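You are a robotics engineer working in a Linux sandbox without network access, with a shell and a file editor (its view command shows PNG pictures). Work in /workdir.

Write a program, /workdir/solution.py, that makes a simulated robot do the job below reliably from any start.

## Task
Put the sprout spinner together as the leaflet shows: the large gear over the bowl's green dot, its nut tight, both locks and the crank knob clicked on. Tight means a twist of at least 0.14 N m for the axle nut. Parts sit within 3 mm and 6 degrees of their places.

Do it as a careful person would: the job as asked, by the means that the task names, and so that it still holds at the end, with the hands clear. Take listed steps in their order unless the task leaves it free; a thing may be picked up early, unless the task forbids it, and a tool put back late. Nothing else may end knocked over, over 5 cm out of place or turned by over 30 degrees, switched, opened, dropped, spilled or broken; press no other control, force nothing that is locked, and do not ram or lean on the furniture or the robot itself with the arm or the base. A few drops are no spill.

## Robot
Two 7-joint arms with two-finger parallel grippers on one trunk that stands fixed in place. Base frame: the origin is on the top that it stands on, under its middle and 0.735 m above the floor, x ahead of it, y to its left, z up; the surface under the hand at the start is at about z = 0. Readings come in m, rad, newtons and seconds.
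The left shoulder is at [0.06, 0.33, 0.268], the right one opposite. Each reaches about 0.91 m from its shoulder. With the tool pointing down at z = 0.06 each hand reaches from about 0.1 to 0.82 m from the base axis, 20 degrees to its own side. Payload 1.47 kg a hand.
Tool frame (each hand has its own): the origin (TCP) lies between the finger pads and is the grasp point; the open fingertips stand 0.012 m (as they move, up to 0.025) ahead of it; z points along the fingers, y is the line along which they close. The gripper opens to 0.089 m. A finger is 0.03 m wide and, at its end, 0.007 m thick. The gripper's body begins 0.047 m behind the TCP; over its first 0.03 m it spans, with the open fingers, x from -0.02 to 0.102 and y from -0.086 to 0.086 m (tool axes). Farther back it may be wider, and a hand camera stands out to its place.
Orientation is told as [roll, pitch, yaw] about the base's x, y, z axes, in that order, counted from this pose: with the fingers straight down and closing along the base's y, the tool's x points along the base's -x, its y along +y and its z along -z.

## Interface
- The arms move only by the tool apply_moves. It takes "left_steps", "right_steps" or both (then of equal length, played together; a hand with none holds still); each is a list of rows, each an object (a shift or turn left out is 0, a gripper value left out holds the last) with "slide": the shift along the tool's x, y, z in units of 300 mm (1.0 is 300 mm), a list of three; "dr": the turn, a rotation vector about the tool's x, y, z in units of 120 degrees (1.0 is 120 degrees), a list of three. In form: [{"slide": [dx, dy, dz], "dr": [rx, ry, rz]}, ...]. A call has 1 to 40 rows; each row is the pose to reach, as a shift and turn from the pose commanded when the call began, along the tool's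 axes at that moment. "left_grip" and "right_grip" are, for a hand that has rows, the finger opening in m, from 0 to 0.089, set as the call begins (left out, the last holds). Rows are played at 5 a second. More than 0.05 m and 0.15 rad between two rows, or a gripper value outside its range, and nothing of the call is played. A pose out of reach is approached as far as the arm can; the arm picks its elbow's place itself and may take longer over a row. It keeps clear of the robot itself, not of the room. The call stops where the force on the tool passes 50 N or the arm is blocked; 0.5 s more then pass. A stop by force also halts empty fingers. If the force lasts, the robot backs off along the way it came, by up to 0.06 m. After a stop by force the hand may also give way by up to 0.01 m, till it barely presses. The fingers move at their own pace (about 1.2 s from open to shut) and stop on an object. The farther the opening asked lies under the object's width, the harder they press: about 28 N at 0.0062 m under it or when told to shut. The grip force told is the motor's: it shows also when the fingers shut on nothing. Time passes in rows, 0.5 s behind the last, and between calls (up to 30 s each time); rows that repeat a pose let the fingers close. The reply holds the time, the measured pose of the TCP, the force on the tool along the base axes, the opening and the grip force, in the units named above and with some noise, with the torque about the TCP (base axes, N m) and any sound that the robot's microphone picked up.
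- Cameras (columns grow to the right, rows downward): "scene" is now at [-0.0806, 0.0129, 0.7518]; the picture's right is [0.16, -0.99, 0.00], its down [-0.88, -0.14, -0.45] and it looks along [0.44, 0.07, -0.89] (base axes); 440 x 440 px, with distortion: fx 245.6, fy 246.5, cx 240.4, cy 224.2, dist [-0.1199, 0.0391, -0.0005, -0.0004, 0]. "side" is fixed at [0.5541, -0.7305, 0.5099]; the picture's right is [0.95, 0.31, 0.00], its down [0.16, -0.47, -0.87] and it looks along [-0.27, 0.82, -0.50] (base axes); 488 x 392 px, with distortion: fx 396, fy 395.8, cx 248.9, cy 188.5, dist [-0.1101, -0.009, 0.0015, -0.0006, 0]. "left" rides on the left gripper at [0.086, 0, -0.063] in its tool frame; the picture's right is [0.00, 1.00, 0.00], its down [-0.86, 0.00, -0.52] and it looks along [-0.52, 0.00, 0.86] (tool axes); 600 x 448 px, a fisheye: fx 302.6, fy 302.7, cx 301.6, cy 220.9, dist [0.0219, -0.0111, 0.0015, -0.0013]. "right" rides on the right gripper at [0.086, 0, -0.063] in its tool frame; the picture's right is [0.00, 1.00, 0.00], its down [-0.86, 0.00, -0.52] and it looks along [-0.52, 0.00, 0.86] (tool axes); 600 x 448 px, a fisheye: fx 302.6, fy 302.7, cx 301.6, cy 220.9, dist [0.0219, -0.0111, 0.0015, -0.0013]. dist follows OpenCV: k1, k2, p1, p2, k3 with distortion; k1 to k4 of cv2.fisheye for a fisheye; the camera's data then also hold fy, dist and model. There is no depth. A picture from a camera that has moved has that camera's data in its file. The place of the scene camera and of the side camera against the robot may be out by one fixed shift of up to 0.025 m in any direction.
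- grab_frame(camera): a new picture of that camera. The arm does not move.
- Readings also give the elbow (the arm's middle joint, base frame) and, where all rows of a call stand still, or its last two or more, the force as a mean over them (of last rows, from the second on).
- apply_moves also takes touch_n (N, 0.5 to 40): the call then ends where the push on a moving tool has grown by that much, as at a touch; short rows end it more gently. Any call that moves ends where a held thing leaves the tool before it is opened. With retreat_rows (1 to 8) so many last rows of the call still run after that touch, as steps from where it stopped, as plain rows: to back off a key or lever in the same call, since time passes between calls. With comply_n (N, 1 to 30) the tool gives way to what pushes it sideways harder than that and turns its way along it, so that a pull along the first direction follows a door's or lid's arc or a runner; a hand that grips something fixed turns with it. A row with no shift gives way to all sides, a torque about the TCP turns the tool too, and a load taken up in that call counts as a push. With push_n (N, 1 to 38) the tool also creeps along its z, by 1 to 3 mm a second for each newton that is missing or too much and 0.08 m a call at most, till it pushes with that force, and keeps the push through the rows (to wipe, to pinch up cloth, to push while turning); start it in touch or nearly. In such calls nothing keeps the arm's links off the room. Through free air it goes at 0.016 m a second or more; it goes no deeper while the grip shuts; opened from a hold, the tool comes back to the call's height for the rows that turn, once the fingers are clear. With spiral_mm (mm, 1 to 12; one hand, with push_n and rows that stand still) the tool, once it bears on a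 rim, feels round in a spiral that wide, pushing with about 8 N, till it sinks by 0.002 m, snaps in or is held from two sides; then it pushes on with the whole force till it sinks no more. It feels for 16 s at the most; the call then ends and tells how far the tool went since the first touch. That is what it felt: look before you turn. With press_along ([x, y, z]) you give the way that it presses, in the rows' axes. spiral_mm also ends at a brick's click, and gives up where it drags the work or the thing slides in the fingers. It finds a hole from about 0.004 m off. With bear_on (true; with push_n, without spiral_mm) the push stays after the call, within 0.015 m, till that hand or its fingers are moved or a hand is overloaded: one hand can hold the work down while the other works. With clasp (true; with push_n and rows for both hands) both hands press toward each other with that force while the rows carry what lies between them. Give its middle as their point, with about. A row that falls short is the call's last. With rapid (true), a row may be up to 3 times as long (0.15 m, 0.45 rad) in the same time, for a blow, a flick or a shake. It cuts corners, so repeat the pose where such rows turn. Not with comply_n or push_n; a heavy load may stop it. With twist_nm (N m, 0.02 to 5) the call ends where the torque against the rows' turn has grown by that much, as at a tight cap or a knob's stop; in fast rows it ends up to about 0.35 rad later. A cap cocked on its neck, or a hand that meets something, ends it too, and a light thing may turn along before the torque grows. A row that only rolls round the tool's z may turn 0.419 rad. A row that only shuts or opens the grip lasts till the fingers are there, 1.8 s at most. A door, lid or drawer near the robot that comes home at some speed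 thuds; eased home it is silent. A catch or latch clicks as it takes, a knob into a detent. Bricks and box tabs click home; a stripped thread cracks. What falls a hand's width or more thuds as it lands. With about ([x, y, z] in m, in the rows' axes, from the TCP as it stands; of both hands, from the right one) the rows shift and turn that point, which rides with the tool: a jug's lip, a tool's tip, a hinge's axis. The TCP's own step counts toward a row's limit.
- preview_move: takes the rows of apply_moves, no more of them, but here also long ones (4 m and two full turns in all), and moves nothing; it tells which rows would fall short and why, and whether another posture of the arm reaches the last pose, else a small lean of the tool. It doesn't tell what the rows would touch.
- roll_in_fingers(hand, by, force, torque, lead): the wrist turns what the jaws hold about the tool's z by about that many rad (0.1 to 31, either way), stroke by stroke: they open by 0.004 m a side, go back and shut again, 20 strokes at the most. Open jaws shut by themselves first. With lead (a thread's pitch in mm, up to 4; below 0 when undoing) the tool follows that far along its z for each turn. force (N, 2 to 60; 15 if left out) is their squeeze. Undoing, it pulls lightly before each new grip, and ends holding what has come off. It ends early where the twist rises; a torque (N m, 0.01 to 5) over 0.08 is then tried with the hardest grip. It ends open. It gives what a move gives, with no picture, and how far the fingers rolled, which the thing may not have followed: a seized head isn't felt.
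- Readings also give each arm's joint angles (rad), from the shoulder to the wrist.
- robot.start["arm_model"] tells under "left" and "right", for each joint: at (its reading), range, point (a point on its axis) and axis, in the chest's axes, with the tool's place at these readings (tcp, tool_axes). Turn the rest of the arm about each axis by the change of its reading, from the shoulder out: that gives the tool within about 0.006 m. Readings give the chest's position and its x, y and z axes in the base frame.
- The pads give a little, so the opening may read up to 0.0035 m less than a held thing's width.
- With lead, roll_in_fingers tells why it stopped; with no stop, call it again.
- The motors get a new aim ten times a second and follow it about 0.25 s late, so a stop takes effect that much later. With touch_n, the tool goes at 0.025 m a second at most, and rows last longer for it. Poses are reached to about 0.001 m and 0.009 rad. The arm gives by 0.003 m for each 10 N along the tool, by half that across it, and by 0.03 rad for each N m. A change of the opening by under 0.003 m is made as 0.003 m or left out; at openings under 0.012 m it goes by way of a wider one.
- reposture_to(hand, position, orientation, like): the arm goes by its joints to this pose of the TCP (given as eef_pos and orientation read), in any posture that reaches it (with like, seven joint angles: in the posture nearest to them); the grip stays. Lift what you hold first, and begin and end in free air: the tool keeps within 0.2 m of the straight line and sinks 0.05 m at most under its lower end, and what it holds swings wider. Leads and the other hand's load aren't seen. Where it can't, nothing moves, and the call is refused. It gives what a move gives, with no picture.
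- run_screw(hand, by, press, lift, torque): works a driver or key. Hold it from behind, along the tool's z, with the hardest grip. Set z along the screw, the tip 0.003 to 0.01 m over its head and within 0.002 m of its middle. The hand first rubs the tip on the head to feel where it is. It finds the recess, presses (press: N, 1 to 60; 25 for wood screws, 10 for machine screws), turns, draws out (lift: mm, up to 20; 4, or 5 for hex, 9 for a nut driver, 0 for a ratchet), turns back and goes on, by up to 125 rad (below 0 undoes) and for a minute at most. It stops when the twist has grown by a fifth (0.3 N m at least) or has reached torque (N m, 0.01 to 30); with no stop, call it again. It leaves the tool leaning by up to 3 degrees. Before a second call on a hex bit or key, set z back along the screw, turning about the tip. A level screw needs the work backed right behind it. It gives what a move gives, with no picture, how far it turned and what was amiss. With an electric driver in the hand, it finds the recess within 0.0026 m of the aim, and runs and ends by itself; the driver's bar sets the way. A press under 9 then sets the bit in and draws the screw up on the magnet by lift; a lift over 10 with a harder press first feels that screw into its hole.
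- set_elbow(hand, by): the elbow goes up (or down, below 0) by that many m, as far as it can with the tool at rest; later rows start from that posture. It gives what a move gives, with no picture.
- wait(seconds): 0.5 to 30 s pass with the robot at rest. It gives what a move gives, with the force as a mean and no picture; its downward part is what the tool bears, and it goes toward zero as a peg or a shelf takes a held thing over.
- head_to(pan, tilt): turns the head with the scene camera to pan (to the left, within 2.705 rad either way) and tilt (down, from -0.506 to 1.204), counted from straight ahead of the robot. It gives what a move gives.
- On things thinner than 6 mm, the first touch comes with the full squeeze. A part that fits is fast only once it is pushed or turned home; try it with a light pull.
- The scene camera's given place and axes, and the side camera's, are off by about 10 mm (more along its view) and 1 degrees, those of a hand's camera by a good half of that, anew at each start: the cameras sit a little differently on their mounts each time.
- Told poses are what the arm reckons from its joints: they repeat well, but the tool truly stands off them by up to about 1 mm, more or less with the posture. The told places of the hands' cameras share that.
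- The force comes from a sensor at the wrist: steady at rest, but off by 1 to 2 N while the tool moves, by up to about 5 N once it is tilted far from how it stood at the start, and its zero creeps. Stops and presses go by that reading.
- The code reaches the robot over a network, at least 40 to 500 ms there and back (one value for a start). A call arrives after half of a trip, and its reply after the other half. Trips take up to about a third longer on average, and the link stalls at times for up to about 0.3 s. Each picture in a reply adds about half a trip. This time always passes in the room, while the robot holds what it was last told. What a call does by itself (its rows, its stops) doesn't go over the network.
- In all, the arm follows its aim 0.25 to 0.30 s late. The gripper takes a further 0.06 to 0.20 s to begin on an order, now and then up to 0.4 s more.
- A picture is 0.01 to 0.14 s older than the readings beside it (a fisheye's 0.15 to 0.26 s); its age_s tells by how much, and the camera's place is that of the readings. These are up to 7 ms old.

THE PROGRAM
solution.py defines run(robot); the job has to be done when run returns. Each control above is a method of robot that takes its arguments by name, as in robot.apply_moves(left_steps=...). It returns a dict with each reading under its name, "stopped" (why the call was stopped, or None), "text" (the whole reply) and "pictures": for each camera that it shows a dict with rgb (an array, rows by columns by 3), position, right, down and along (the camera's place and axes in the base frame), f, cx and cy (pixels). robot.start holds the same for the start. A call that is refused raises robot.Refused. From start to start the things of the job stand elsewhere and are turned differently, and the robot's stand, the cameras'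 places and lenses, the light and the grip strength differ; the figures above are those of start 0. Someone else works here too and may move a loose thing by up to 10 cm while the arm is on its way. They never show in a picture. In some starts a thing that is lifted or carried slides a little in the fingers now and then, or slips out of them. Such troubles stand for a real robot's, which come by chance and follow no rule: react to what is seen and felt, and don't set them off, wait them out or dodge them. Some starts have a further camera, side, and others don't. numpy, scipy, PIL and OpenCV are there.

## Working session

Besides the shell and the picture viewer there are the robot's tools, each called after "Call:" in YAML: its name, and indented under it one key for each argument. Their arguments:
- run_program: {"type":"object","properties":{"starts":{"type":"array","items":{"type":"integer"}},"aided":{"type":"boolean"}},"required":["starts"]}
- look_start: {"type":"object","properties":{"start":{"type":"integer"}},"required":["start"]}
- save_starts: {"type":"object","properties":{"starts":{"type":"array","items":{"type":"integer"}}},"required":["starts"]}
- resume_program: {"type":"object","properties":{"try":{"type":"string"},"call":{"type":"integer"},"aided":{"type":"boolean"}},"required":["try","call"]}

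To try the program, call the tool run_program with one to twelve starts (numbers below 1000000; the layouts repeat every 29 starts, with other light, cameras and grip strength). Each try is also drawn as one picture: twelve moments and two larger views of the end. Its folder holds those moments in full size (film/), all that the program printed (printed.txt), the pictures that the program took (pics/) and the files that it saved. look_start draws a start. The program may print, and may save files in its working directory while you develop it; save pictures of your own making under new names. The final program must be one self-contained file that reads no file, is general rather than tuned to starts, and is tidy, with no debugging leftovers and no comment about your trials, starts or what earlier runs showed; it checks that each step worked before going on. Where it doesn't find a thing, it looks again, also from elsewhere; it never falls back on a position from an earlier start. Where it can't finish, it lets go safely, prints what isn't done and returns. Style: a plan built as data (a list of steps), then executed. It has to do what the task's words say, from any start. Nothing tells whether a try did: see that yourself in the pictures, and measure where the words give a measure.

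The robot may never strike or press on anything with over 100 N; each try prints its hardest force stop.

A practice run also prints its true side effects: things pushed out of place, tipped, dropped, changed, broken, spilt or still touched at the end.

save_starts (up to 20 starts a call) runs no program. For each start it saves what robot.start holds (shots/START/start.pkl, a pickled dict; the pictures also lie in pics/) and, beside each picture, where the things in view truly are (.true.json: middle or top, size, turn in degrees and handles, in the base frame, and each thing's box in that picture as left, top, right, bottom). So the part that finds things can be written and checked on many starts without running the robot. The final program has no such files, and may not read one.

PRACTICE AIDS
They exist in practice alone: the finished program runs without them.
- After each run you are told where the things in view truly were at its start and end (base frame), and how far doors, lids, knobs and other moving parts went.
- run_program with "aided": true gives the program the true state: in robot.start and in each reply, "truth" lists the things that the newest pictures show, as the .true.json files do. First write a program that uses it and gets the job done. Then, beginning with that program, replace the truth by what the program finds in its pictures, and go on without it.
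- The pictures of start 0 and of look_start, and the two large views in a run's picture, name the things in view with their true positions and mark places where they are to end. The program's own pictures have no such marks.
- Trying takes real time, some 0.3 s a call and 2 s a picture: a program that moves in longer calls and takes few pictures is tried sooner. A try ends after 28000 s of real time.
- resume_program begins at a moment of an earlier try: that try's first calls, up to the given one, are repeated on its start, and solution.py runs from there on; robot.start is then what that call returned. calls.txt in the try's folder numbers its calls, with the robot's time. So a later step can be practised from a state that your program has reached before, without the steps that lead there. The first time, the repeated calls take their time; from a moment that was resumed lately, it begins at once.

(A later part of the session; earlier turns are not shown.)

```bash
cd /workdir; cp -r dev/src dev/src_033; wc -l dev/src/*; cat dev/src/70_motion.py
```

```text
    39 dev/src/00_head.py
   170 dev/src/10_geometry.py
   120 dev/src/20_kinematics.py
   171 dev/src/30_parts.py
   140 dev/src/40_views.py
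   191 dev/src/50_fitting.py
   195 dev/src/55_finding.py
    79 dev/src/60_room.py
   379 dev/src/70_motion.py
   182 dev/src/75_grips.py
   299 dev/src/80_looking.py
   464 dev/src/85_handling.py
    56 dev/src/90_plan.py
  2485 total
# ---------------------------------------------------------------- moving the arms

ROW_STEP, ROW_SWING = 0.04, 0.11
GOOD_CLEARANCE, LEAST_CLEARANCE = 0.025, 0.01
SEARCH_LINES = (0.33, 0.2, 0.42)


def apart(a, b):
    """The least distance between two sets of balls."""
    between = length(a[..., :, None, :3] - b[..., None, :, :3]) - a[..., :, None, 3] - b[..., None, :, 3]
    return between.min((-1, -2))


def tightness(clearance, least, good):
    """A cost from 0 at a good clearance to 1 at the least that will do, and infinite below that."""
    return np.where(clearance < least, np.inf, ramp(clearance, good, least))


def screened(options, *tests):
    """The sum of the costs that the tests give, each test seeing only the options that are still possible."""
    cost = np.zeros(len(options))
    for test in tests:
        possible = np.isfinite(cost)
        if possible.any():
            cost[possible] += test(options[possible])
    return cost


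def joint_path(stops):
    return np.concatenate([np.linspace(a, b, math.ceil(abs(b - a).max() / 0.04), endpoint=False)
                           for a, b in zip(stops, stops[1:])] + [stops[-1:]])


class Link:
    """The robot's controls, its latest readings, and how many parts it has heard click on and not pop off again."""

    def __init__(self, robot):
        self.robot, self.reading, self.clicks = robot, robot.start, 0

    def call(self, control, **arguments):
        try:
            reply = getattr(self.robot, control)(**arguments)
        except self.robot.Refused as refusal:
            raise Blocked(f'{control} was refused: {refusal}') from refusal
        if control != 'grab_frame':
            self.reading = reply
        sounds = ' '.join(re.findall(r'heard:(.*)', reply['text']))
        self.clicks = max(self.clicks + bool(re.search('snap|click', sounds)) - ('pop' in sounds), 0)
        return reply


class Arm:
    """One arm with its gripper and camera.

    `load` is the thing it holds, by which `band`; `hold` is that thing's pose in the tool, and `grip` the tool pose
    on it that was planned. The fingers are `engaged` from their last approach to a part till they have drawn back.
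    `dead_ends` are postures that the arm did not get to.
    """

    def __init__(self, name, link):
        start = link.reading
        self.name, self.link = name, link
        self.chain = Chain(start['arm_model'][name], start['chest position'], start['chest axes'])
        self.base = self.chain.shoulder * [1, 1, 0]
        self.camera = Camera()
        self.lens = inverse(self.tool) @ told_frame(start['pictures'][name])
        self.load = self.band = self.hold = self.grip = None
        self.engaged, self.force_at_rest, self.dead_ends = False, 0.0, []

    def read(self, what):
        return np.array(self.link.reading[f'{self.name}_{what}'])

    @property
    def q(self):
        return self.read('joint angles')

    @property
    def gap(self):
        return float(np.clip(self.read('finger_gap'), 0, WIDEST))

    @property
    def tool(self):
        turned = Rotation.from_euler('xyz', self.read('orientation')).as_matrix()
        return pose(turned @ FINGERS_DOWN, self.read('eef_pos') + self.camera.offset)

    def hand(self):
        """Balls that fill the hand and what it holds, in the tool frame."""
        held = [moved_balls(self.hold, self.load.kind.skin[::3])] if self.load else []
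        return np.concatenate([hand_balls(self.gap)] + held)

    def bulk(self, q):
        """A few balls that fill the whole arm and what it holds."""
        held = [[*carry(self.hold, self.load.kind.middle), self.load.kind.extent]] if self.load else []
        hand = moved_balls(self.chain.forward(q), np.array([*HAND_BULK, *held]))
        return np.concatenate([*self.chain.balls(q), hand], -2)

    def command(self, control, **arguments):
        reply = self.link.call(control, **arguments)
        if self.load:
            thing, thing.pose = self.load, self.tool @ self.hold
            if self.gap < self.band.shut - 5 * MM:
                self.load, thing.pose, thing.fallen = None, shift(-thing.bottom * Z) @ thing.pose, True
                raise Trouble(f'the {thing.kind.name} slipped out of the fingers')
        return reply

    def play(self, poses, grip=None, **options):
        """Takes the tool through the poses, a row for each."""
        if grip is not None:
            options[f'{self.name}_grip'] = float(grip)
        ways = [untwist(inverse(self.tool) @ T).round(6) for T in poses]
        rows = [{'slide': (way[:3] / 0.3).tolist(), 'dr': (way[3:] / (120 * DEG)).tolist()} for way in ways]
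        return self.command('apply_moves', **{f'{self.name}_steps': rows}, **options)

    def go(self, target, step=ROW_STEP, swing=ROW_SWING, rest=1, **options):
        """Moves the tool in a straight line. The elbow drifts meanwhile, so this is for short ways."""
        return self.play(line(self.tool, target, step, swing) + [target] * rest, **options)

    def settle(self, target):
        """Takes up what the tool is still off a pose, and notes the force reading in free air."""
        for _ in range(2):
            if self.miss(target) > 0.6 * MM:
                self.go(target)
        self.force_at_rest = self.read('contact_force')[2]

    def feel_to(self, target, step, force):
        """Moves straight to a pose in rows of a given length, and tells whether a touch ended the move."""
        poses = line(self.tool, target, step, 0.02) + [target]
        return any(self.play(poses[i:i + 40], touch_n=force)['stopped'] for i in range(0, len(poses), 40))

    def press(self, force, poses=None, lean=np.zeros(3), **options):
        """Pushes downward with a force, on the spot or while going through some poses."""
        return self.play(poses or [self.tool] * 6, push_n=float(np.clip(force + self.force_at_rest, 1, 38)),
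                         press_along=(unit(lean - Z) @ self.tool[:3, :3]).tolist(), **options)

    def reposture(self, q, target):
        """Has the robot take the arm to a posture in one go, and tells whether it agreed to."""
        position = place_of(target) - self.camera.offset
        try:
            reply = self.command('reposture_to', hand=self.name, position=position.tolist(),
                                 orientation=euler_angles(target[:3, :3] @ FINGERS_DOWN), like=q.tolist())
        except Blocked:
            return False
        if reply['stopped'] or self.miss(target) > 8 * MM:
            raise Blocked(f'the {self.name} arm was stopped on its way: {reply["stopped"]}')
        if abs(self.q - q)[3:].max() > 0.8:
            raise Blocked(f'the {self.name} arm took another posture than it was asked to')
        return True

    def swing_to(self, q, target, halvings=4):
        """Moves the joints evenly to a posture, in shorter legs where the tool would stray far or the robot refuses."""
        tcp, leg = place_of(self.chain.forward(np.linspace(self.q, q, 9))), abs(q - self.q).max()
        bulge, sag = length(tcp - np.linspace(tcp[0], tcp[-1], 9)).max(), min(tcp[[0, -1], 2]) - tcp[:, 2].min()
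        direct = bulge < 0.12 and sag < 0.03 and leg < math.pi
        if direct and self.reposture(q, target):
            return
        if direct and leg < 1 or not halvings:
            raise Blocked(f'the robot finds no way for the {self.name} arm')
        halfway = (self.q + q) / 2
        self.swing_to(halfway, self.chain.forward(halfway), halvings - 1)
        self.swing_to(q, target, halvings - 1)

    def follow(self, stops, target=None):
        for q in stops[1:-1]:
            if min(abs(q - self.q).max(), abs(q - stops[-1]).max()) > 0.03:
                self.dead_ends.append(q)
                self.swing_to(q, self.chain.forward(q))
                self.dead_ends.pop()
        self.swing_to(stops[-1], self.chain.forward(stops[-1]) if target is None else target)

    def miss(self, target):
        """How far the tool stands off a pose, a turn counting by what it does 0.05 m away."""
        way = untwist(inverse(self.tool) @ target)
        return length(way[:3]) + 0.05 * length(way[3:])

    def set_fingers(self, gap):
        return self.play([self.tool], grip=gap)

    def facing(self, target, distance, azimuth, pitch):
        """The tool poses that put the target in the middle of the hand camera's picture."""
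        R = turn(Z, azimuth) @ turn(Y, pitch) @ FINGERS_DOWN
        return pose(R, target - R @ carry(self.lens, distance * Z)).reshape(-1, 4, 4)

    def raised(self, q, height):
        tool = self.chain.forward(q)
        above = q if tool[2, 3] >= height else self.chain.posture(shift(Z * (height - tool[2, 3])) @ tool)
        return above if above is not None and abs(above - q).max() < 1.5 else None

    def resting(self, azimuth, radius, height, like):
        """A posture with the fingers down and the last joint as in `like`."""
        q = self.chain.posture(pose(turn(Z, math.pi) @ FINGERS_DOWN, self.base + radius * X + height * Z))
        return np.r_[q[0] + azimuth * self.chain.axis[0, 2], q[1:6], like[6]]

    def routes(self, goal):
        """Lists of postures that lead to the goal, the plainest first."""
        start, middle = self.q, (self.q + goal) / 2
        ends = [angle_about(Z, X, place_of(self.chain.forward(q)) - self.base) for q in (start, goal)]
        detours = [[]] + [[self.resting(np.mean(ends), *via, middle)] for via in ((0.42, 0.3), (0.32, 0.36))]
        detours += [[self.resting(azimuth, *via, q) for azimuth, q in zip(ends, (start, goal))]
                    for via in ((0.42, 0.3), (0.55, 0.33), (0.3, 0.3))]
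        for detour in detours:
            for leave, arrive in ((0, 0), (0.18, 0), (0, 0.18), (0.18, 0.18), (0.25, 0.25), (0.33, 0.33)):
                stops = [start, self.raised(start, leave), *detour, self.raised(goal, arrive), goal]
                if all(q is not None and all(abs(q - dead).max() > 0.05 for dead in self.dead_ends)
                       for q in stops[1:-1]):
                    yield stops


class Workspace:
    """Both arms and all that they must keep clear of."""

    def __init__(self, robot):
        self.link = Link(robot)
        self.arms = [Arm(name, self.link) for name in ('left', 'right')]
        self.fixtures = [Thing(POLE, pose())] + [Thing(FLANGE, shift(arm.base)) for arm in self.arms]
        self.columns = np.concatenate([arm.chain.column for arm in self.arms])
        self.keep_out = np.concatenate([arm.chain.keep_out for arm in self.arms])
        self.boards, self.parts, self.room = [], [], None
        self.mounted, self.overview, self.setbacks, self.empty_places = [], [], [], []
        self.start_balls, self.dice = self.robot_balls(), np.random.default_rng(0)
        self.search_lines, self.failures = itertools.cycle(SEARCH_LINES), 0

    def tightness(self, clearance, least, good):
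        """As the function of that name, but making do with less room the more often the present step has failed."""
        return tightness(clearance, least * max(0.8 ** self.failures, 0.4), good)

    @property
    def loose(self):
        return [thing for thing in self.parts if thing not in self.mounted]

    @property
    def clicks_wanted(self):
        return sum(thing.kind in CLICKING for thing in self.mounted)

    def mounted_part(self, kind):
        return next(thing for thing in self.mounted if thing.kind is kind)

    def on_spinner(self, thing):
        return bool(self.mounted) and thing.middle[2] > 0.03 and (
            length((thing.middle - self.mounted[0].middle)[:2]) < 0.115)

    def other(self, arm):
        return self.arms[arm is self.arms[0]]

    def robot_balls(self):
        return np.concatenate([self.columns, POLE_BALLS] + [group for arm in self.arms for group in (
            [[*arm.base, 0.06]], *arm.chain.balls(arm.q), moved_balls(arm.tool, hand_balls(arm.gap)))])

    def clearance(self, balls, ignore=(), far=FAR):
        """How far sets of balls stay from the table and all that stands on it, up to `far`."""
        points, radii = balls[..., :3].reshape(-1, 3), balls[..., 3].ravel()
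        distance, reach = np.minimum(points[:, 2], self.room.distance(points)), radii.max() + far
        low, high = points.min(0) - reach, points.max(0) + reach
        for thing in self.fixtures + self.boards + self.parts:
            lowest, highest = thing.box
            if thing not in ignore and (lowest < high).all() and (highest > low).all():
                near = np.flatnonzero(points[:, 2] - radii < highest[2] + far)
                near = near[length(points[near] - np.clip(points[near], lowest, highest)) < radii[near] + far]
                local = carry(inverse(thing.pose), points[near])
                distance[near] = np.minimum(distance[near], thing.kind.distance(local))
        return np.minimum((distance - radii).reshape(balls.shape[:-1]).min(-1), far)

    def arm_clearance(self, arm, q, gap):
        """How far an arm stays from the room, from both columns and from itself.

        The robot keeps its fingers out of a wider zone round the columns, whose edge counts as the least clearance.
        """
        (inner, outer), tool = arm.chain.balls(q), arm.chain.forward(q)
        hand, fingers = moved_balls(tool, hand_balls(gap)[::2]), moved_balls(tool, finger_balls(gap))
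        other = self.other(arm).chain
        shoulder = np.r_[other.column, [[*other.shoulder, 0.08]]]
        return np.min([self.clearance(outer, [arm.load]), apart(outer, shoulder), apart(hand, shoulder),
                       apart(hand, arm.chain.column), apart(hand, inner),
                       apart(fingers, self.keep_out) + LEAST_CLEARANCE], 0)

    def posture_clearance(self, arm, q):
        hand = moved_balls(arm.chain.forward(q), arm.hand())
        return np.minimum(self.clearance(hand, [arm.load]), self.arm_clearance(arm, q, arm.gap))

    def route_clearance(self, arm, stops, avoid=None):
        """The least clearance along a route, leaving aside the stretches that just lead out of a tight end."""
        path = joint_path(stops)
        clearance = self.posture_clearance(arm, path)
        if avoid is not None:
            clearance = np.minimum(clearance, apart(arm.bulk(path), avoid))
        tcp = place_of(arm.chain.forward(path))
        eased = np.min([clearance[end] - 2 * MM + 0.15 * length(tcp - tcp[end]) for end in (0, -1)], 0)
        return clearance[clearance < eased].min(initial=FAR)

    def free_routes(self, arm, goal, avoid=None):
        """The plain routes with good clearance, then those with just enough, and then roundabout ones."""
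        tight = []
        for stops in arm.routes(goal):
            clearance = self.route_clearance(arm, stops, avoid)
            if clearance > GOOD_CLEARANCE:
                yield stops
            elif clearance > LEAST_CLEARANCE:
                tight.append((-clearance, len(tight), stops))
        yield from (stops for _, _, stops in sorted(tight))
        exits = [self.ways_out(arm, q, avoid) for q in (arm.q, goal)]
        detours = [[arm.q, *vias, goal] for vias in itertools.product(*exits)]
        for stops in sorted(detours, key=lambda stops: abs(np.diff(stops, axis=0)).max(1).sum())[:80]:
            if self.route_clearance(arm, stops, avoid) > LEAST_CLEARANCE:
                yield stops

    def ways_out(self, arm, end, avoid):
        """Some roomy postures, picked at random but with the shoulder not far back, that a given one leads to."""
        spread = np.linspace(0.15, 1.2, 300)[:, None] * [1, 1, 0, 1, 1, 1, 0.5]
        q = end + spread * self.dice.normal(size=spread.shape)
        q = q[np.isfinite(arm.chain.strain(q)) & (q[:, 1] > -1.25)]
        q = q[self.posture_clearance(arm, q) > 0.045]
        return [via for via in q[::1 + len(q) // 40] if self.route_clearance(arm, [end, via], avoid) > LEAST_CLEARANCE]

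    def make_way(self, idle, swept):
        """Parks the idle arm where the working one, sweeping through these balls, will not come."""
        if apart(idle.bulk(idle.q), swept) > 0.04:
            return True
        working, side = self.other(idle), np.sign(idle.base[1])
        spots = np.array([idle.resting(side * azimuth * DEG, radius, height, idle.q) for azimuth in range(-30, 110, 15)
                          for radius, height in ((0.3, 0.36), (0.42, 0.36), (0.3, 0.55))])
        room = apart(idle.bulk(spots), swept)
        merit = np.minimum(room, 0.2) - 0.04 * abs(spots - idle.q).max(1)
        good = np.flatnonzero((room > 5 * MM) & (self.posture_clearance(idle, spots) > GOOD_CLEARANCE))
        for q in spots[good[np.argsort(-merit[good])][:4]]:
            for stops in self.free_routes(idle, q, working.bulk(working.q)):
                idle.follow(stops)
                return True
        return False

    def travel(self, arm, target, then=()):
        """Takes an arm to a tool pose, with room to go on to the poses `then`. A pose that it fails at is noted."""
        self.setbacks.append((arm, target))
        goal, *onward = arm.chain.postures(np.array([target, *then]))
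        if not np.isfinite([goal, *onward]).all():
            raise Blocked(f'the {arm.name} arm does not reach there')
        for stops in itertools.islice(self.free_routes(arm, goal), 4):
            swept = arm.bulk(np.array([*joint_path(stops)[::3], goal, *onward])).reshape(-1, 4)
            if self.make_way(self.other(arm), swept):
                arm.follow(stops, target)
                self.setbacks.pop()
                return
        raise Blocked(f'the {arm.name} arm has no free way')

    def misgivings(self, arm, tools):
        """A cost for tool poses that resemble those at which the arm has failed."""
        cost = np.zeros(len(tools))
        for _, failed in filter(lambda setback: setback[0] is arm, self.setbacks):
            off = tools - failed
            cost += 3 * np.exp(-(length(place_of(off)) / 0.1) ** 2 - (off[:, :3, :3] ** 2).sum((1, 2)))
        return cost

    def effort(self, arm, tools):
        """A cost for bringing the arm to each of these tool poses; infinite where it cannot be there."""
        def posture_cost(q):
            cramp = self.tightness(self.posture_clearance(arm, q), LEAST_CLEARANCE, 0.04)
            return 0.25 * abs(q - arm.q).max(1) + 2 * cramp

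        return screened(arm.chain.postures(tools), arm.chain.strain, posture_cost)

    def reach_best(self, options, then=lambda tool: []):
        """Takes an arm to the cheapest that it can get to of some tool poses, given as (arm, poses, costs)."""
        choices = [(arm, tools, costs + self.effort(arm, tools)) for arm, tools, costs in options]
        for _ in range(4):
            ranked = [(arm, tools, costs + self.misgivings(arm, tools)) for arm, tools, costs in choices]
            arm, tools, costs = min(ranked, key=lambda choice: choice[2].min())
            if np.isfinite(costs.min()):
                with contextlib.suppress(Blocked):
                    self.travel(arm, tools[costs.argmin()], then(tools[costs.argmin()]))
                    return arm
        raise Blocked('no arm gets to where it is needed')

    def open_hand(self, arm):
        """Opens the fingers wide, unless a thing or the robot itself is in their way."""
        fingers = moved_balls(arm.tool, finger_balls(WIDEST))
        if arm.gap < WIDEST - 2 * MM and self.clearance(fingers) > 2 * MM and apart(fingers, self.keep_out) > 0:
            arm.set_fingers(WIDEST)

    def snap(self, arm):
        picture = self.link.call('grab_frame', camera=arm.name)['pictures'][arm.name]
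        return View(picture, arm.camera, self.robot_balls())
```

```bash
cd /workdir; cat dev/src/85_handling.py
```

```text
# ---------------------------------------------------------------- handling parts

GUARD_FORCE, LIGHT_PUSH, SLIDING_FORCE, HEAVIEST_PART = 6, 4, 20, 5
NUT_TORQUE, NUT_LEAD, NUT_LEAST_TURNS = 0.19, 1.0, 3
NUT_SWEEP, LONG_STROKE_ROOM = 45, 0.21


@dataclass(frozen=True)
class Seat:
    """Where and how a part is fitted: on which `host`, and `at` which place of it in millimetres.

    `heights` are those of the part's foot above the table, in millimetres: where it clears all that is mounted, where
    it may first touch, and where pushing lightly leaves it. `sweep` is how many degrees it is turned to and fro to
    find its way in. `finish` makes it fast and lets go of it, which takes it down by `travel` more.
    """
    kind: Kind
    host: Kind
    at: tuple
    heights: tuple
    finish: object
    sweep: float = 0
    travel: float = 0

    @property
    def tolerance(self):
        """How far off its height the part may seem, and still be in and not caught on something."""
        return min((self.heights[1] - self.heights[2]) / 2, 4.5) * MM

    def pose(self, space):
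        host = levelled(space.mounted_part(self.host).pose)
        T = host @ shift(np.array([*self.at, self.heights[2]]) * MM - host[2, 3] * Z)
        return meshed(T, space.mounted_part(SMALL_GEAR).pose) if self.kind is LARGE_GEAR else T

    def site(self, space):
        lift = (self.heights[0] - self.heights[2]) * MM
        return Site(self.pose(space), lift, self.sweep * DEG, upright=self.finish is screw_tight)


def meshed(large, small):
    """The large gear's pose, turned so that its teeth pass between those of the small one."""
    toward = angle_about(Z, X, place_of(large - small))
    phase = (yaw_of(small) - toward) * SMALL_GEAR.teeth + (yaw_of(large) - toward - math.pi) * LARGE_GEAR.teeth
    return large @ spin(Z, wrap(math.pi - phase) / LARGE_GEAR.teeth)


def take_hold(space, thing, arm, band, tool):
    """Shuts a hand on a thing, at about the planned tool pose, and gives the thing's pose as a last look shows it."""
    kind, grip = thing.kind, inverse(thing.pose) @ tool
    arm.set_fingers(band.ajar)
    space.travel(arm, backed(tool), [tool])
    found = fit(kind, thing.pose, [view_of(space, thing, space.snap(arm))], slack(1, 0.3, 1, 0.5), (4, *FINE))
    if found.quality < 0.2 or length(carry(found.pose, kind.middle) - thing.middle) > 4 * MM:
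        raise Trouble(f'the {kind.name} is no longer where it was')
    tool = found.pose @ grip
    space.setbacks.append((arm, backed(tool)))
    arm.engaged = True
    if arm.feel_to(tool @ shift(-0.012 * Z), 5 * MM, GUARD_FORCE) or arm.feel_to(tool, 2 * MM, GUARD_FORCE):
        raise Trouble(f'the fingers met something on their way to the {kind.name}')
    arm.settle(tool)
    if length(place_of(arm.tool - tool)) > 2.5 * MM:
        raise Trouble(f'the fingers do not get to the {kind.name}')
    arm.set_fingers(0)
    if not -3.5 * MM < arm.gap - band.shut < 3.5 * MM:
        raise Trouble(f'the fingers did not shut on the {kind.name} as they should')
    space.setbacks.pop()
    return found.pose


def pick_up(space, thing, arm, band, tool):
    """Takes a part and lifts it, and sets it back if it snags or something else hangs on it."""
    grip, lift = inverse(thing.pose) @ tool, present_site(space, thing).lift
    thing.pose = take_hold(space, thing, arm, band, tool)
    arm.load, arm.band, arm.grip = thing, band, grip
    arm.hold = centred(thing.kind, band, inverse(arm.tool) @ thing.pose)
    start = arm.tool
    for height in (8 * MM, lift):
        snagged = arm.feel_to(shift(height * Z) @ start, 5 * MM, 2 * GUARD_FORCE)
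        if snagged or arm.force_at_rest - arm.read('contact_force')[2] > HEAVIEST_PART:
            arm.feel_to(start, 2 * MM, SLIDING_FORCE)
            let_go(space, arm)
            raise Trouble(f'the {thing.kind.name} does not lift freely')


def centred(kind, band, hold):
    """A part's pose in the tool, as the pads leave it: its band midway between them and flat against them."""
    middle = np.array([*band.at, np.mean(band.z)]) * MM
    flat = unit(axis_of(hold) * [1, 0, 1])
    R = Rotation.from_rotvec(np.cross(axis_of(hold), flat)).as_matrix() @ hold[:3, :3]
    if kind.eared:
        R = turn(flat, wrap(angle_about(flat, R[:, 1], Y), math.pi)) @ R
    return pose(R, carry(hold, middle) * [1, 0, 1] - R @ middle)


def check_hold(arm, view):
    """Corrects the pose of the held part by what the hand's own camera shows of it, by much only on good evidence.

    The part can slide down and swing between the pads, but only a large one shows its swing.
    """
    thing, closing = arm.load, arm.tool[:3, 1]
    axes = np.c_[np.cross(closing, axis_of(thing.pose)), closing, axis_of(thing.pose)]

    def moved(start, aside, down, swing, reaches):
        leeway = np.array([aside, 0.1, down, 0.1, 0.2 if thing.kind.small else swing, 2 if thing.kind.teeth else 1e-3])
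        guess = shift(-start * MM * Z) @ thing.pose
        return fit(thing.kind, guess, [view], leeway * np.repeat([MM, DEG], 3), (*reaches, *FINE), axes)

    near = moved(0, 0.7, 0.8, 1, (4,))
    far = max((moved(start, 1, 4, 4, (12, 8, 5)) for start in ((0, 5, 10) if thing.kind.wide else (0,))),
              key=lambda found: found.quality)
    found = far if far.quality > 1.3 * near.quality else near
    if found.quality > PLAUSIBLE:
        thing.pose, arm.hold = found.pose, inverse(arm.tool) @ found.pose


def placings(space, arm, site):
    """The poses that the held part may have at a site, and a cost for each."""
    kind = arm.load.kind
    frames = alike(kind, site.pose)
    if kind not in (LID, LARGE_GEAR):
        frames = frames @ spin(Z, angle_about(Z, arm.grip[:3, 1], Y))
    return frames, site.costs(space, arm.load, arm.band, [arm], frames @ arm.grip)[0]


def carry_to(space, arm, site):
    """Brings the held part to above a site, and gives the pose that it is to have there."""
    frames, costs = placings(space, arm, site)
    above, down = shift(site.lift * Z) @ frames @ inverse(arm.hold), shift(-site.lift * Z)
    space.reach_best([(arm, above, costs)], then=lambda tool: [down @ tool, backed(down @ tool)])
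    return frames[np.argmin([arm.miss(tool) for tool in above])]


def let_go(space, arm):
    """Opens the fingers a little, draws the hand back along them, and opens them wide."""
    thing, arm.load = arm.load, None
    arm.set_fingers(arm.band.ajar if thing else min(arm.gap + 12 * MM, WIDEST))
    arm.feel_to(backed(arm.tool), 5 * MM, 2 * GUARD_FORCE)
    arm.engaged = False
    space.open_hand(arm)


def put_down(space, arm, site):
    target = carry_to(space, arm, site)
    check_hold(arm, space.snap(arm))
    tool = target @ inverse(arm.hold)
    if not arm.feel_to(shift(6 * MM * Z) @ tool, 5 * MM, GUARD_FORCE):
        arm.feel_to(shift(-4 * MM * Z) @ tool, 0.8 * MM, 2)
    let_go(space, arm)


def move_spinner(space, T):
    """Slides and turns all that is mounted so that the spinner's body comes to a pose, or to that pose turned round."""
    body = spinner_body(space).pose
    turned = about(place_of(body), spin(Z, wrap(yaw_of(T) - yaw_of(body), math.pi)))
    motion = shift(place_of(T - body) * [1, 1, 0]) @ turned
    for thing in space.mounted:
        thing.pose = motion @ thing.pose


def spinner_body(space):
    """The part to know the spinner's place by: its lid if that is on, and else its bowl."""
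    return [thing for thing in space.mounted if thing.kind.eared][-1]


def check_spinner(space, view):
    """Tells whether a view shows the spinner where it was, and corrects its place, the more the steeper the view."""
    body = spinner_body(space)
    found = fit(body.kind, body.pose, [view_of(space, body, view)], slack(1.5, 0.7, 0.1, 0.5), (5, *FINE))
    change = untwist(inverse(body.pose) @ found.pose)
    if found.quality < LIKELY or found.share_seen < 0.1 or length(change[:2]) > 3.5 * MM:
        return False
    trust = 0.7 * ramp(unit(view.eye - carry(body.pose, body.kind.rings[0].centre))[2], 0.25, 0.6)
    move_spinner(space, body.pose @ twist(trust * change))
    return True


def find_spinner(space):
    """Finds the spinner anew with a free hand."""
    body, top = spinner_body(space), [thing for thing in space.mounted if thing.kind.wide][-1]
    for search in (False, True, True):
        if search:
            view, centre = look_at(space, top.middle, 0.36, from_above, top), top.middle
            height = top.pose[2, 3] + top.kind.rings[0].z * MM
            for _, place in sightings(top.kind, [view], centre - 0.2, centre + 0.2, height)[:1]:
                move_spinner(space, shift(place - centre) @ body.pose)
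        views = [view_of(space, body, view) for view in look_twice(space, body)]
        found = refine(body.kind, scan(body.kind, [body.pose], views, 2.5 * MM), views, slack(3, 0.1, 0.1, 10))
        if found.quality > PLAUSIBLE:
            return move_spinner(space, found.pose)
    raise Trouble('the spinner is not in sight')


def seat_cost(space, seat, way=np.zeros(3)):
    """The least cost of working at a seat if the spinner stood some way off, and then a little nearer to the robot."""
    body = spinner_body(space).pose
    move_spinner(space, shift(way - 0.01 * X) @ body)
    cost = seat.site(space).table(space, Thing(seat.kind, pose()))[0].min()
    move_spinner(space, body)
    return cost


def best_slide(space, seat):
    """A short way over free table that takes the spinner to where a hand gets at a seat."""
    ways = np.linspace(0.02, 0.1, 5)[:, None, None] * heading(circle(12))
    bowls = moved_balls(shift(ways + (BOARD_TOP + MM) * Z) @ space.mounted_part(BOWL).pose, BOWL.skin)
    ways = ways[np.minimum.accumulate(space.clearance(bowls, space.mounted)) > 4 * MM]
    costs = np.array([seat_cost(space, seat, way) for way in ways]) + 20 * ramp(length(ways), 0.04, 0.1)
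    if not np.isfinite(costs).any():
        raise Trouble(f'there is no place near by where a hand gets at the seat of the {seat.kind.name}')
    return ways[costs.argmin()]


def bring_within_reach(space, seat):
    """Slides the spinner by the lid's handle if a seat seems out of reach. Failing that, it is tried where it is."""
    if np.isfinite(seat_cost(space, seat)) or space.failures > 4:
        return
    find_spinner(space)
    lid, way = space.mounted_part(LID), best_slide(space, seat)
    arm, band, tool, _ = next_move(space, lid, Site(shift(way) @ lid.pose))
    take_hold(space, lid, arm, band, tool)
    start = arm.tool
    arm.feel_to(shift(way + 3 * MM * unit(way)) @ start, 2 * MM, SLIDING_FORCE)
    move_spinner(space, shift(place_of(arm.tool - start)) @ lid.pose)
    let_go(space, arm)
    find_spinner(space)
    if not np.isfinite(seat_cost(space, seat)):
        raise Trouble('the spinner has not slid far enough')


def find_crank_pin(space):
    """Sets the turn of the large gear from pictures that show its crank pin beyond doubt."""
    gear, views = space.mounted_part(LARGE_GEAR), []
    for lean in (0.15, 0, 0.35, -0.3):
        pin = carry(gear.pose, np.r_[CRANK, 21] * MM)
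        view = look_at(space, pin, 0.16, from_near(Z + lean * gear.pose[:3, 0]), gear)
        views.append(view_of(space, gear, view))
        found = refine(LARGE_GEAR, gear.pose, views, slack(1, 0.5, 0.5, 5), rough=False)
        if found.quality < PLAUSIBLE:
            find_spinner(space)
            views.clear()
            continue
        second, best = np.sort(mark_evidence(LARGE_GEAR, found.pose, views)[1])[-2:]
        if best > max(1.5, 1.4 * second):
            gear.pose = levelled(found.pose)
            return
    if not space.on_spinner(next_part(space, KNOB)):
        raise Trouble('the crank pin does not show')


def slide_on(arm, seat, target):
    """Lowers the held part onto its seat, feeling for the way in if it catches; False if there is none."""
    def tool_at(height):
        return shift(Z * (height - target[2, 3])) @ target @ inverse(arm.hold)

    def short():
        return arm.load.pose[2, 3] - target[2, 3]

    def turn_to(angle):
        now = angle_about(Z, tool_at(0)[:3, 1], arm.tool[:3, 1])
        arm.press(LIGHT_PUSH, list(about(place_of(target), spin(Z, np.linspace(0, angle - now, 11)[1:])) @ arm.tool))

    ready = tool_at(seat.heights[1] * MM + 4 * MM)
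    arm.go(tool_at(arm.load.pose[2, 3]))
    if arm.feel_to(ready, 5 * MM, GUARD_FORCE):
        return False
    arm.settle(ready)
    arm.feel_to(tool_at(target[2, 3] - MM), MM, 3)
    shares = (0.5, 1, 0.3, -0.4, -1, 0) if seat.kind.teeth else ()
    turning = [functools.partial(turn_to, share * seat.sweep * DEG) for share in shares]
    spiral = functools.partial(arm.press, 10, spiral_mm=4)
    for tactic in [functools.partial(arm.press, LIGHT_PUSH), *turning, spiral, *turning]:
        before = short()
        tactic()
        while -7 * MM < short() < before - 1.5 * MM:
            before = short()
            arm.press(LIGHT_PUSH)
        if short() < seat.tolerance:
            return short() > -7 * MM
    return False


def rest(space, arm):
    arm.press(8)
    let_go(space, arm)


def push_till_click(space, arm, thing, forces):
    """Pushes ever harder till one more part has clicked on. The push leans toward the arm's base, since the arm gives
    outward, and toward the middle of the bowl, which would else tip."""
    outward = (thing.middle - space.mounted[0].middle) * [1, 1, 0]
    lean = 0.2 * arm.tool[2, 2] * unit((thing.middle - arm.base) * [1, 1, 0])
    lean -= 0.15 * unit(outward) * ramp(length(outward), 0.06, 0.09)
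    before = space.link.clicks
    for force in forces:
        if space.link.clicks <= before:
            arm.press(force, lean=lean)


def push_with_fingertips(space, thing):
    top = carry(thing.pose, thing.kind.height * Z)
    tools = pose(turn(Z, circle(24)) @ FINGERS_DOWN, top + (fingertip(0) + 0.035) * Z)
    arm = space.reach_best([(arm, tools, 0) for arm in space.arms], then=lambda tool: [shift(-0.035 * Z) @ tool])
    start = min(tools, key=arm.miss)
    arm.set_fingers(0)
    arm.settle(start)
    arm.engaged = True
    if arm.feel_to(shift(-0.04 * Z) @ start, 2 * MM, 3):
        push_till_click(space, arm, thing, (18, 25, 33))
    arm.go(start)
    arm.engaged = False


def click(space, arm):
    """Pushes the part home: in the grip, and then with the shut fingertips on its top if it is not fast."""
    thing, wanted = arm.load, space.clicks_wanted + 1
    if space.link.clicks < wanted:
        push_till_click(space, arm, thing, (14, 18, 22))
    let_go(space, arm)
    for _ in range(2):
        if space.link.clicks < wanted:
            push_with_fingertips(space, thing)
    if space.link.clicks < wanted:
        raise Trouble(f'the {thing.kind.name} does not click')


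def secure(space):
    """Clicks on again any part that was heard to pop off."""
    for thing in [thing for thing in space.mounted if thing.kind in CLICKING] * 2:
        if space.link.clicks < space.clicks_wanted:
            push_with_fingertips(space, thing)
    if space.link.clicks < space.clicks_wanted:
        raise Trouble('a part that was clicked on has come loose')


def screw_tight(space, arm):
    """Turns the nut down till it takes the torque. One that binds within its first turns is undone again.

    Beside a column the robot's own long strokes would wedge the hand, so there it is wound back for each short one.
    """
    cramped = min(length((place_of(arm.tool) - other.base)[:2]) for other in space.arms) < LONG_STROKE_ROOM
    stroke, wound_back = 2 * NUT_SWEEP * DEG if cramped else 25, turn(Z, NUT_SWEEP * DEG) @ arm.tool[:3, :3]
    arm.load, rolled = None, 0
    for _ in range(40 if cramped else 4):
        if cramped:
            arm.go(pose(wound_back, place_of(arm.tool)))
        text = arm.command('roll_in_fingers', hand=arm.name, by=stroke, lead=NUT_LEAD, torque=NUT_TORQUE)['text']
        rolled += float(re.search(r'fingers rolled: *([-\d.]+)', text)[1])
        if 'rose to the torque' in text and rolled > NUT_LEAST_TURNS * 2 * math.pi:
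            return let_go(space, arm)
    arm.command('roll_in_fingers', hand=arm.name, by=-min(rolled + 3, 25), lead=-NUT_LEAD)
    raise Trouble('the nut does not screw down tight')


def seated_fit(space, thing):
    """The fit of a mounted part in new pictures, which is higher up if the part has caught on something."""
    views = [view_of(space, thing, view) for view in look_twice(space, thing)]
    found = refine(thing.kind, thing.pose, views, slack(1, 0.7, 0.5, 5), rough=False)
    raised = max((refine(thing.kind, shift(height * MM * Z) @ thing.pose, views, slack(1.5, 2, 2, 5), rough=False)
                  for height in (6, 10, 14, 19)), key=lambda other: other.quality)
    return raised if raised.quality > max(1.25 * found.quality, PLAUSIBLE) else found


def inspect(space, thing, dragged):
    """Looks whether a part that counts as mounted sits in its place, and makes it a loose part again if not."""
    for searched in (dragged, True):
        if searched:
            with contextlib.suppress(Trouble):
                find_spinner(space)
        found = seated_fit(space, thing)
        if found.quality > 0.2 and length(place_of(found.pose - thing.pose)) < 3.5 * MM:
            if thing.kind.eared:
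                move_spinner(space, found.pose)
            thing.pose = pose(turn(Z, yaw_of(found.pose)), place_of(thing.pose))
            return
    space.mounted.remove(thing)
    thing.pose, thing.fallen = (found.pose, False) if found.quality > PLAUSIBLE else (thing.pose, True)
    raise Trouble(f'the {thing.kind.name} does not sit in its place')


def fetch(space, seat):
    """Gets a part into a hand with a grip that suits its seat, by way of the table where it needs a new grip."""
    thing = next_part(space, seat.kind, place_of(seat.pose(space)))
    thing.tries -= 1
    for _ in range(4):
        locate(space, thing)
        seat_site = seat.site(space)
        arm, band, tool, site = next_move(space, thing, seat_site)
        pick_up(space, thing, arm, band, tool)
        if site is seat_site:
            return arm
        put_down(space, arm, site)
    raise Trouble(f'the {seat.kind.name} was put down too often')


def aim(space, arm, seat):
    """Brings the held part to above its seat, checks on both, and gives the pose that the part is to have."""
    for searched in (False, True):
        target = inverse(seat.pose(space)) @ carry_to(space, arm, seat.site(space))
        view = space.snap(arm)
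        check_hold(arm, view)
        if check_spinner(space, view) or searched:
            return seat.pose(space) @ target
        find_spinner(space)


def lift_clear(arm):
    arm.feel_to(shift(max(0.135 - arm.load.bottom, 0.01) * Z) @ arm.tool, 5 * MM, 2 * GUARD_FORCE)


def mount(space, seat):
    """Brings a part to its seat, fits it and checks it: by sight, unless its click or its torque has told."""
    secure(space)
    if seat.kind is KNOB:
        find_crank_pin(space)
    arm = fetch(space, seat)
    thing = arm.load
    for last in (False, True):
        target = aim(space, arm, seat)
        if slide_on(arm, seat, target):
            break
        lift_clear(arm)
        if last:
            raise Trouble(f'the {seat.kind.name} does not go onto its seat')
    drag = place_of(thing.pose - target) * [1, 1, 0]
    dragged = length(drag) > 2.5 * MM
    if dragged and seat.host is not LARGE_GEAR:
        move_spinner(space, shift(drag) @ spinner_body(space).pose)
    seat.finish(space, arm)
    thing.pose = pose(turn(Z, yaw_of(thing.pose)), place_of(seat.pose(space)) - seat.travel * MM * Z)
    space.mounted.append(thing)
    if seat.finish is rest:
        inspect(space, thing, dragged)
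    elif dragged:
        with contextlib.suppress(Trouble):
            find_spinner(space)


def withdraw(space):
    """Takes both hands well away from the spinner."""
    secure(space)
    for arm in space.arms:
        if not space.make_way(arm, np.array([[*space.mounted[0].middle, 0.16]])):
            raise Blocked(f'the {arm.name} hand finds no way from the spinner')


def recover(space):
    """Leaves both hands empty and clear, with what they held lying on the table."""
    for arm in space.arms:
        if arm.load:
            lift_clear(arm)
            put_down(space, arm, min(resting_sites(space, arm.load),
                                     key=lambda site: placings(space, arm, site)[1].min() + 2 * tilt_of(site.pose)))
        elif arm.engaged:
            let_go(space, arm)


def give_up(space):
    """Sets down whatever is still held: on a free spot or else straight below."""
        recover(space)
    for arm in space.arms:
        if arm.load:
            with contextlib.suppress(Trouble):
                arm.feel_to(shift(-arm.load.bottom * Z) @ arm.tool, 3 * MM, 3)
                let_go(space, arm)
```

```bash
cd /workdir; cat dev/src/90_plan.py
```

```text
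# ---------------------------------------------------------------- the plan

ATTEMPTS = 10


@dataclass(frozen=True)
class Step:
    text: str
    action: object
    arguments: tuple = ()


def fitting(text, *seat, **more):
    return Step(text, mount, (Seat(*seat, **more),))


NUT_SEAT = Seat(NUT, LID, AXLE, (135, 115, 111), screw_tight, sweep=NUT_SWEEP, travel=6.5)
PLAN = [
    Step('look over the table', first_look),
    Step('calibrate the hand cameras', calibrate_cameras),
    Step('find the bowl and its green dot', find_green_dot),
    fitting('basket onto the centre pin', BASKET, BOWL, (0, 0), (120, 24, 10), rest),
    fitting('drive disc onto the basket', DISC, BOWL, (0, 0), (120, 71, 64), rest),
    fitting('lid on, its axle over the green dot', LID, BOWL, (0, 0), (130, 110, 85.6), rest),
    fitting('click the first lock on', LOCK, LID, EARS[0], (125, 103, 92), click, travel=1.5),
    fitting('click the second lock on', LOCK, LID, EARS[1], (125, 103, 92), click, travel=1.5),
    Step('slide the spinner out if it stands too close for turning the nut', bring_within_reach, (NUT_SEAT,)),
    fitting('small gear onto the shaft', SMALL_GEAR, LID, (0, 0), (132, 110, 90), rest, sweep=35),
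    fitting('large gear onto the axle', LARGE_GEAR, LID, AXLE, (135, 115, 90), rest, sweep=8),
    Step('screw the nut tight', mount, (NUT_SEAT,)),
    fitting('click the knob onto the crank pin', KNOB, LARGE_GEAR, CRANK, (155, 111, 99.5), click, travel=1.5),
    Step('take the hands clear', withdraw),
]


def carry_out(space, step):
    """Tries a step, clearing up after each failure and searching for what is lost. Tells whether it was done."""
    for space.failures in range(ATTEMPTS):
        try:
            recover(space)
            search_table(space)
            step.action(space, *step.arguments)
            return True
        except Exception as trouble:
            print(f'{step.text}: {trouble}')
    return False


def run(robot):
    space = Workspace(robot)
    for index, step in enumerate(PLAN):
        if not carry_out(space, step):
            give_up(space)
            print('Not done:', '; '.join(step.text for step in PLAN[index:]))
            return
    print('The spinner is put together.')
```

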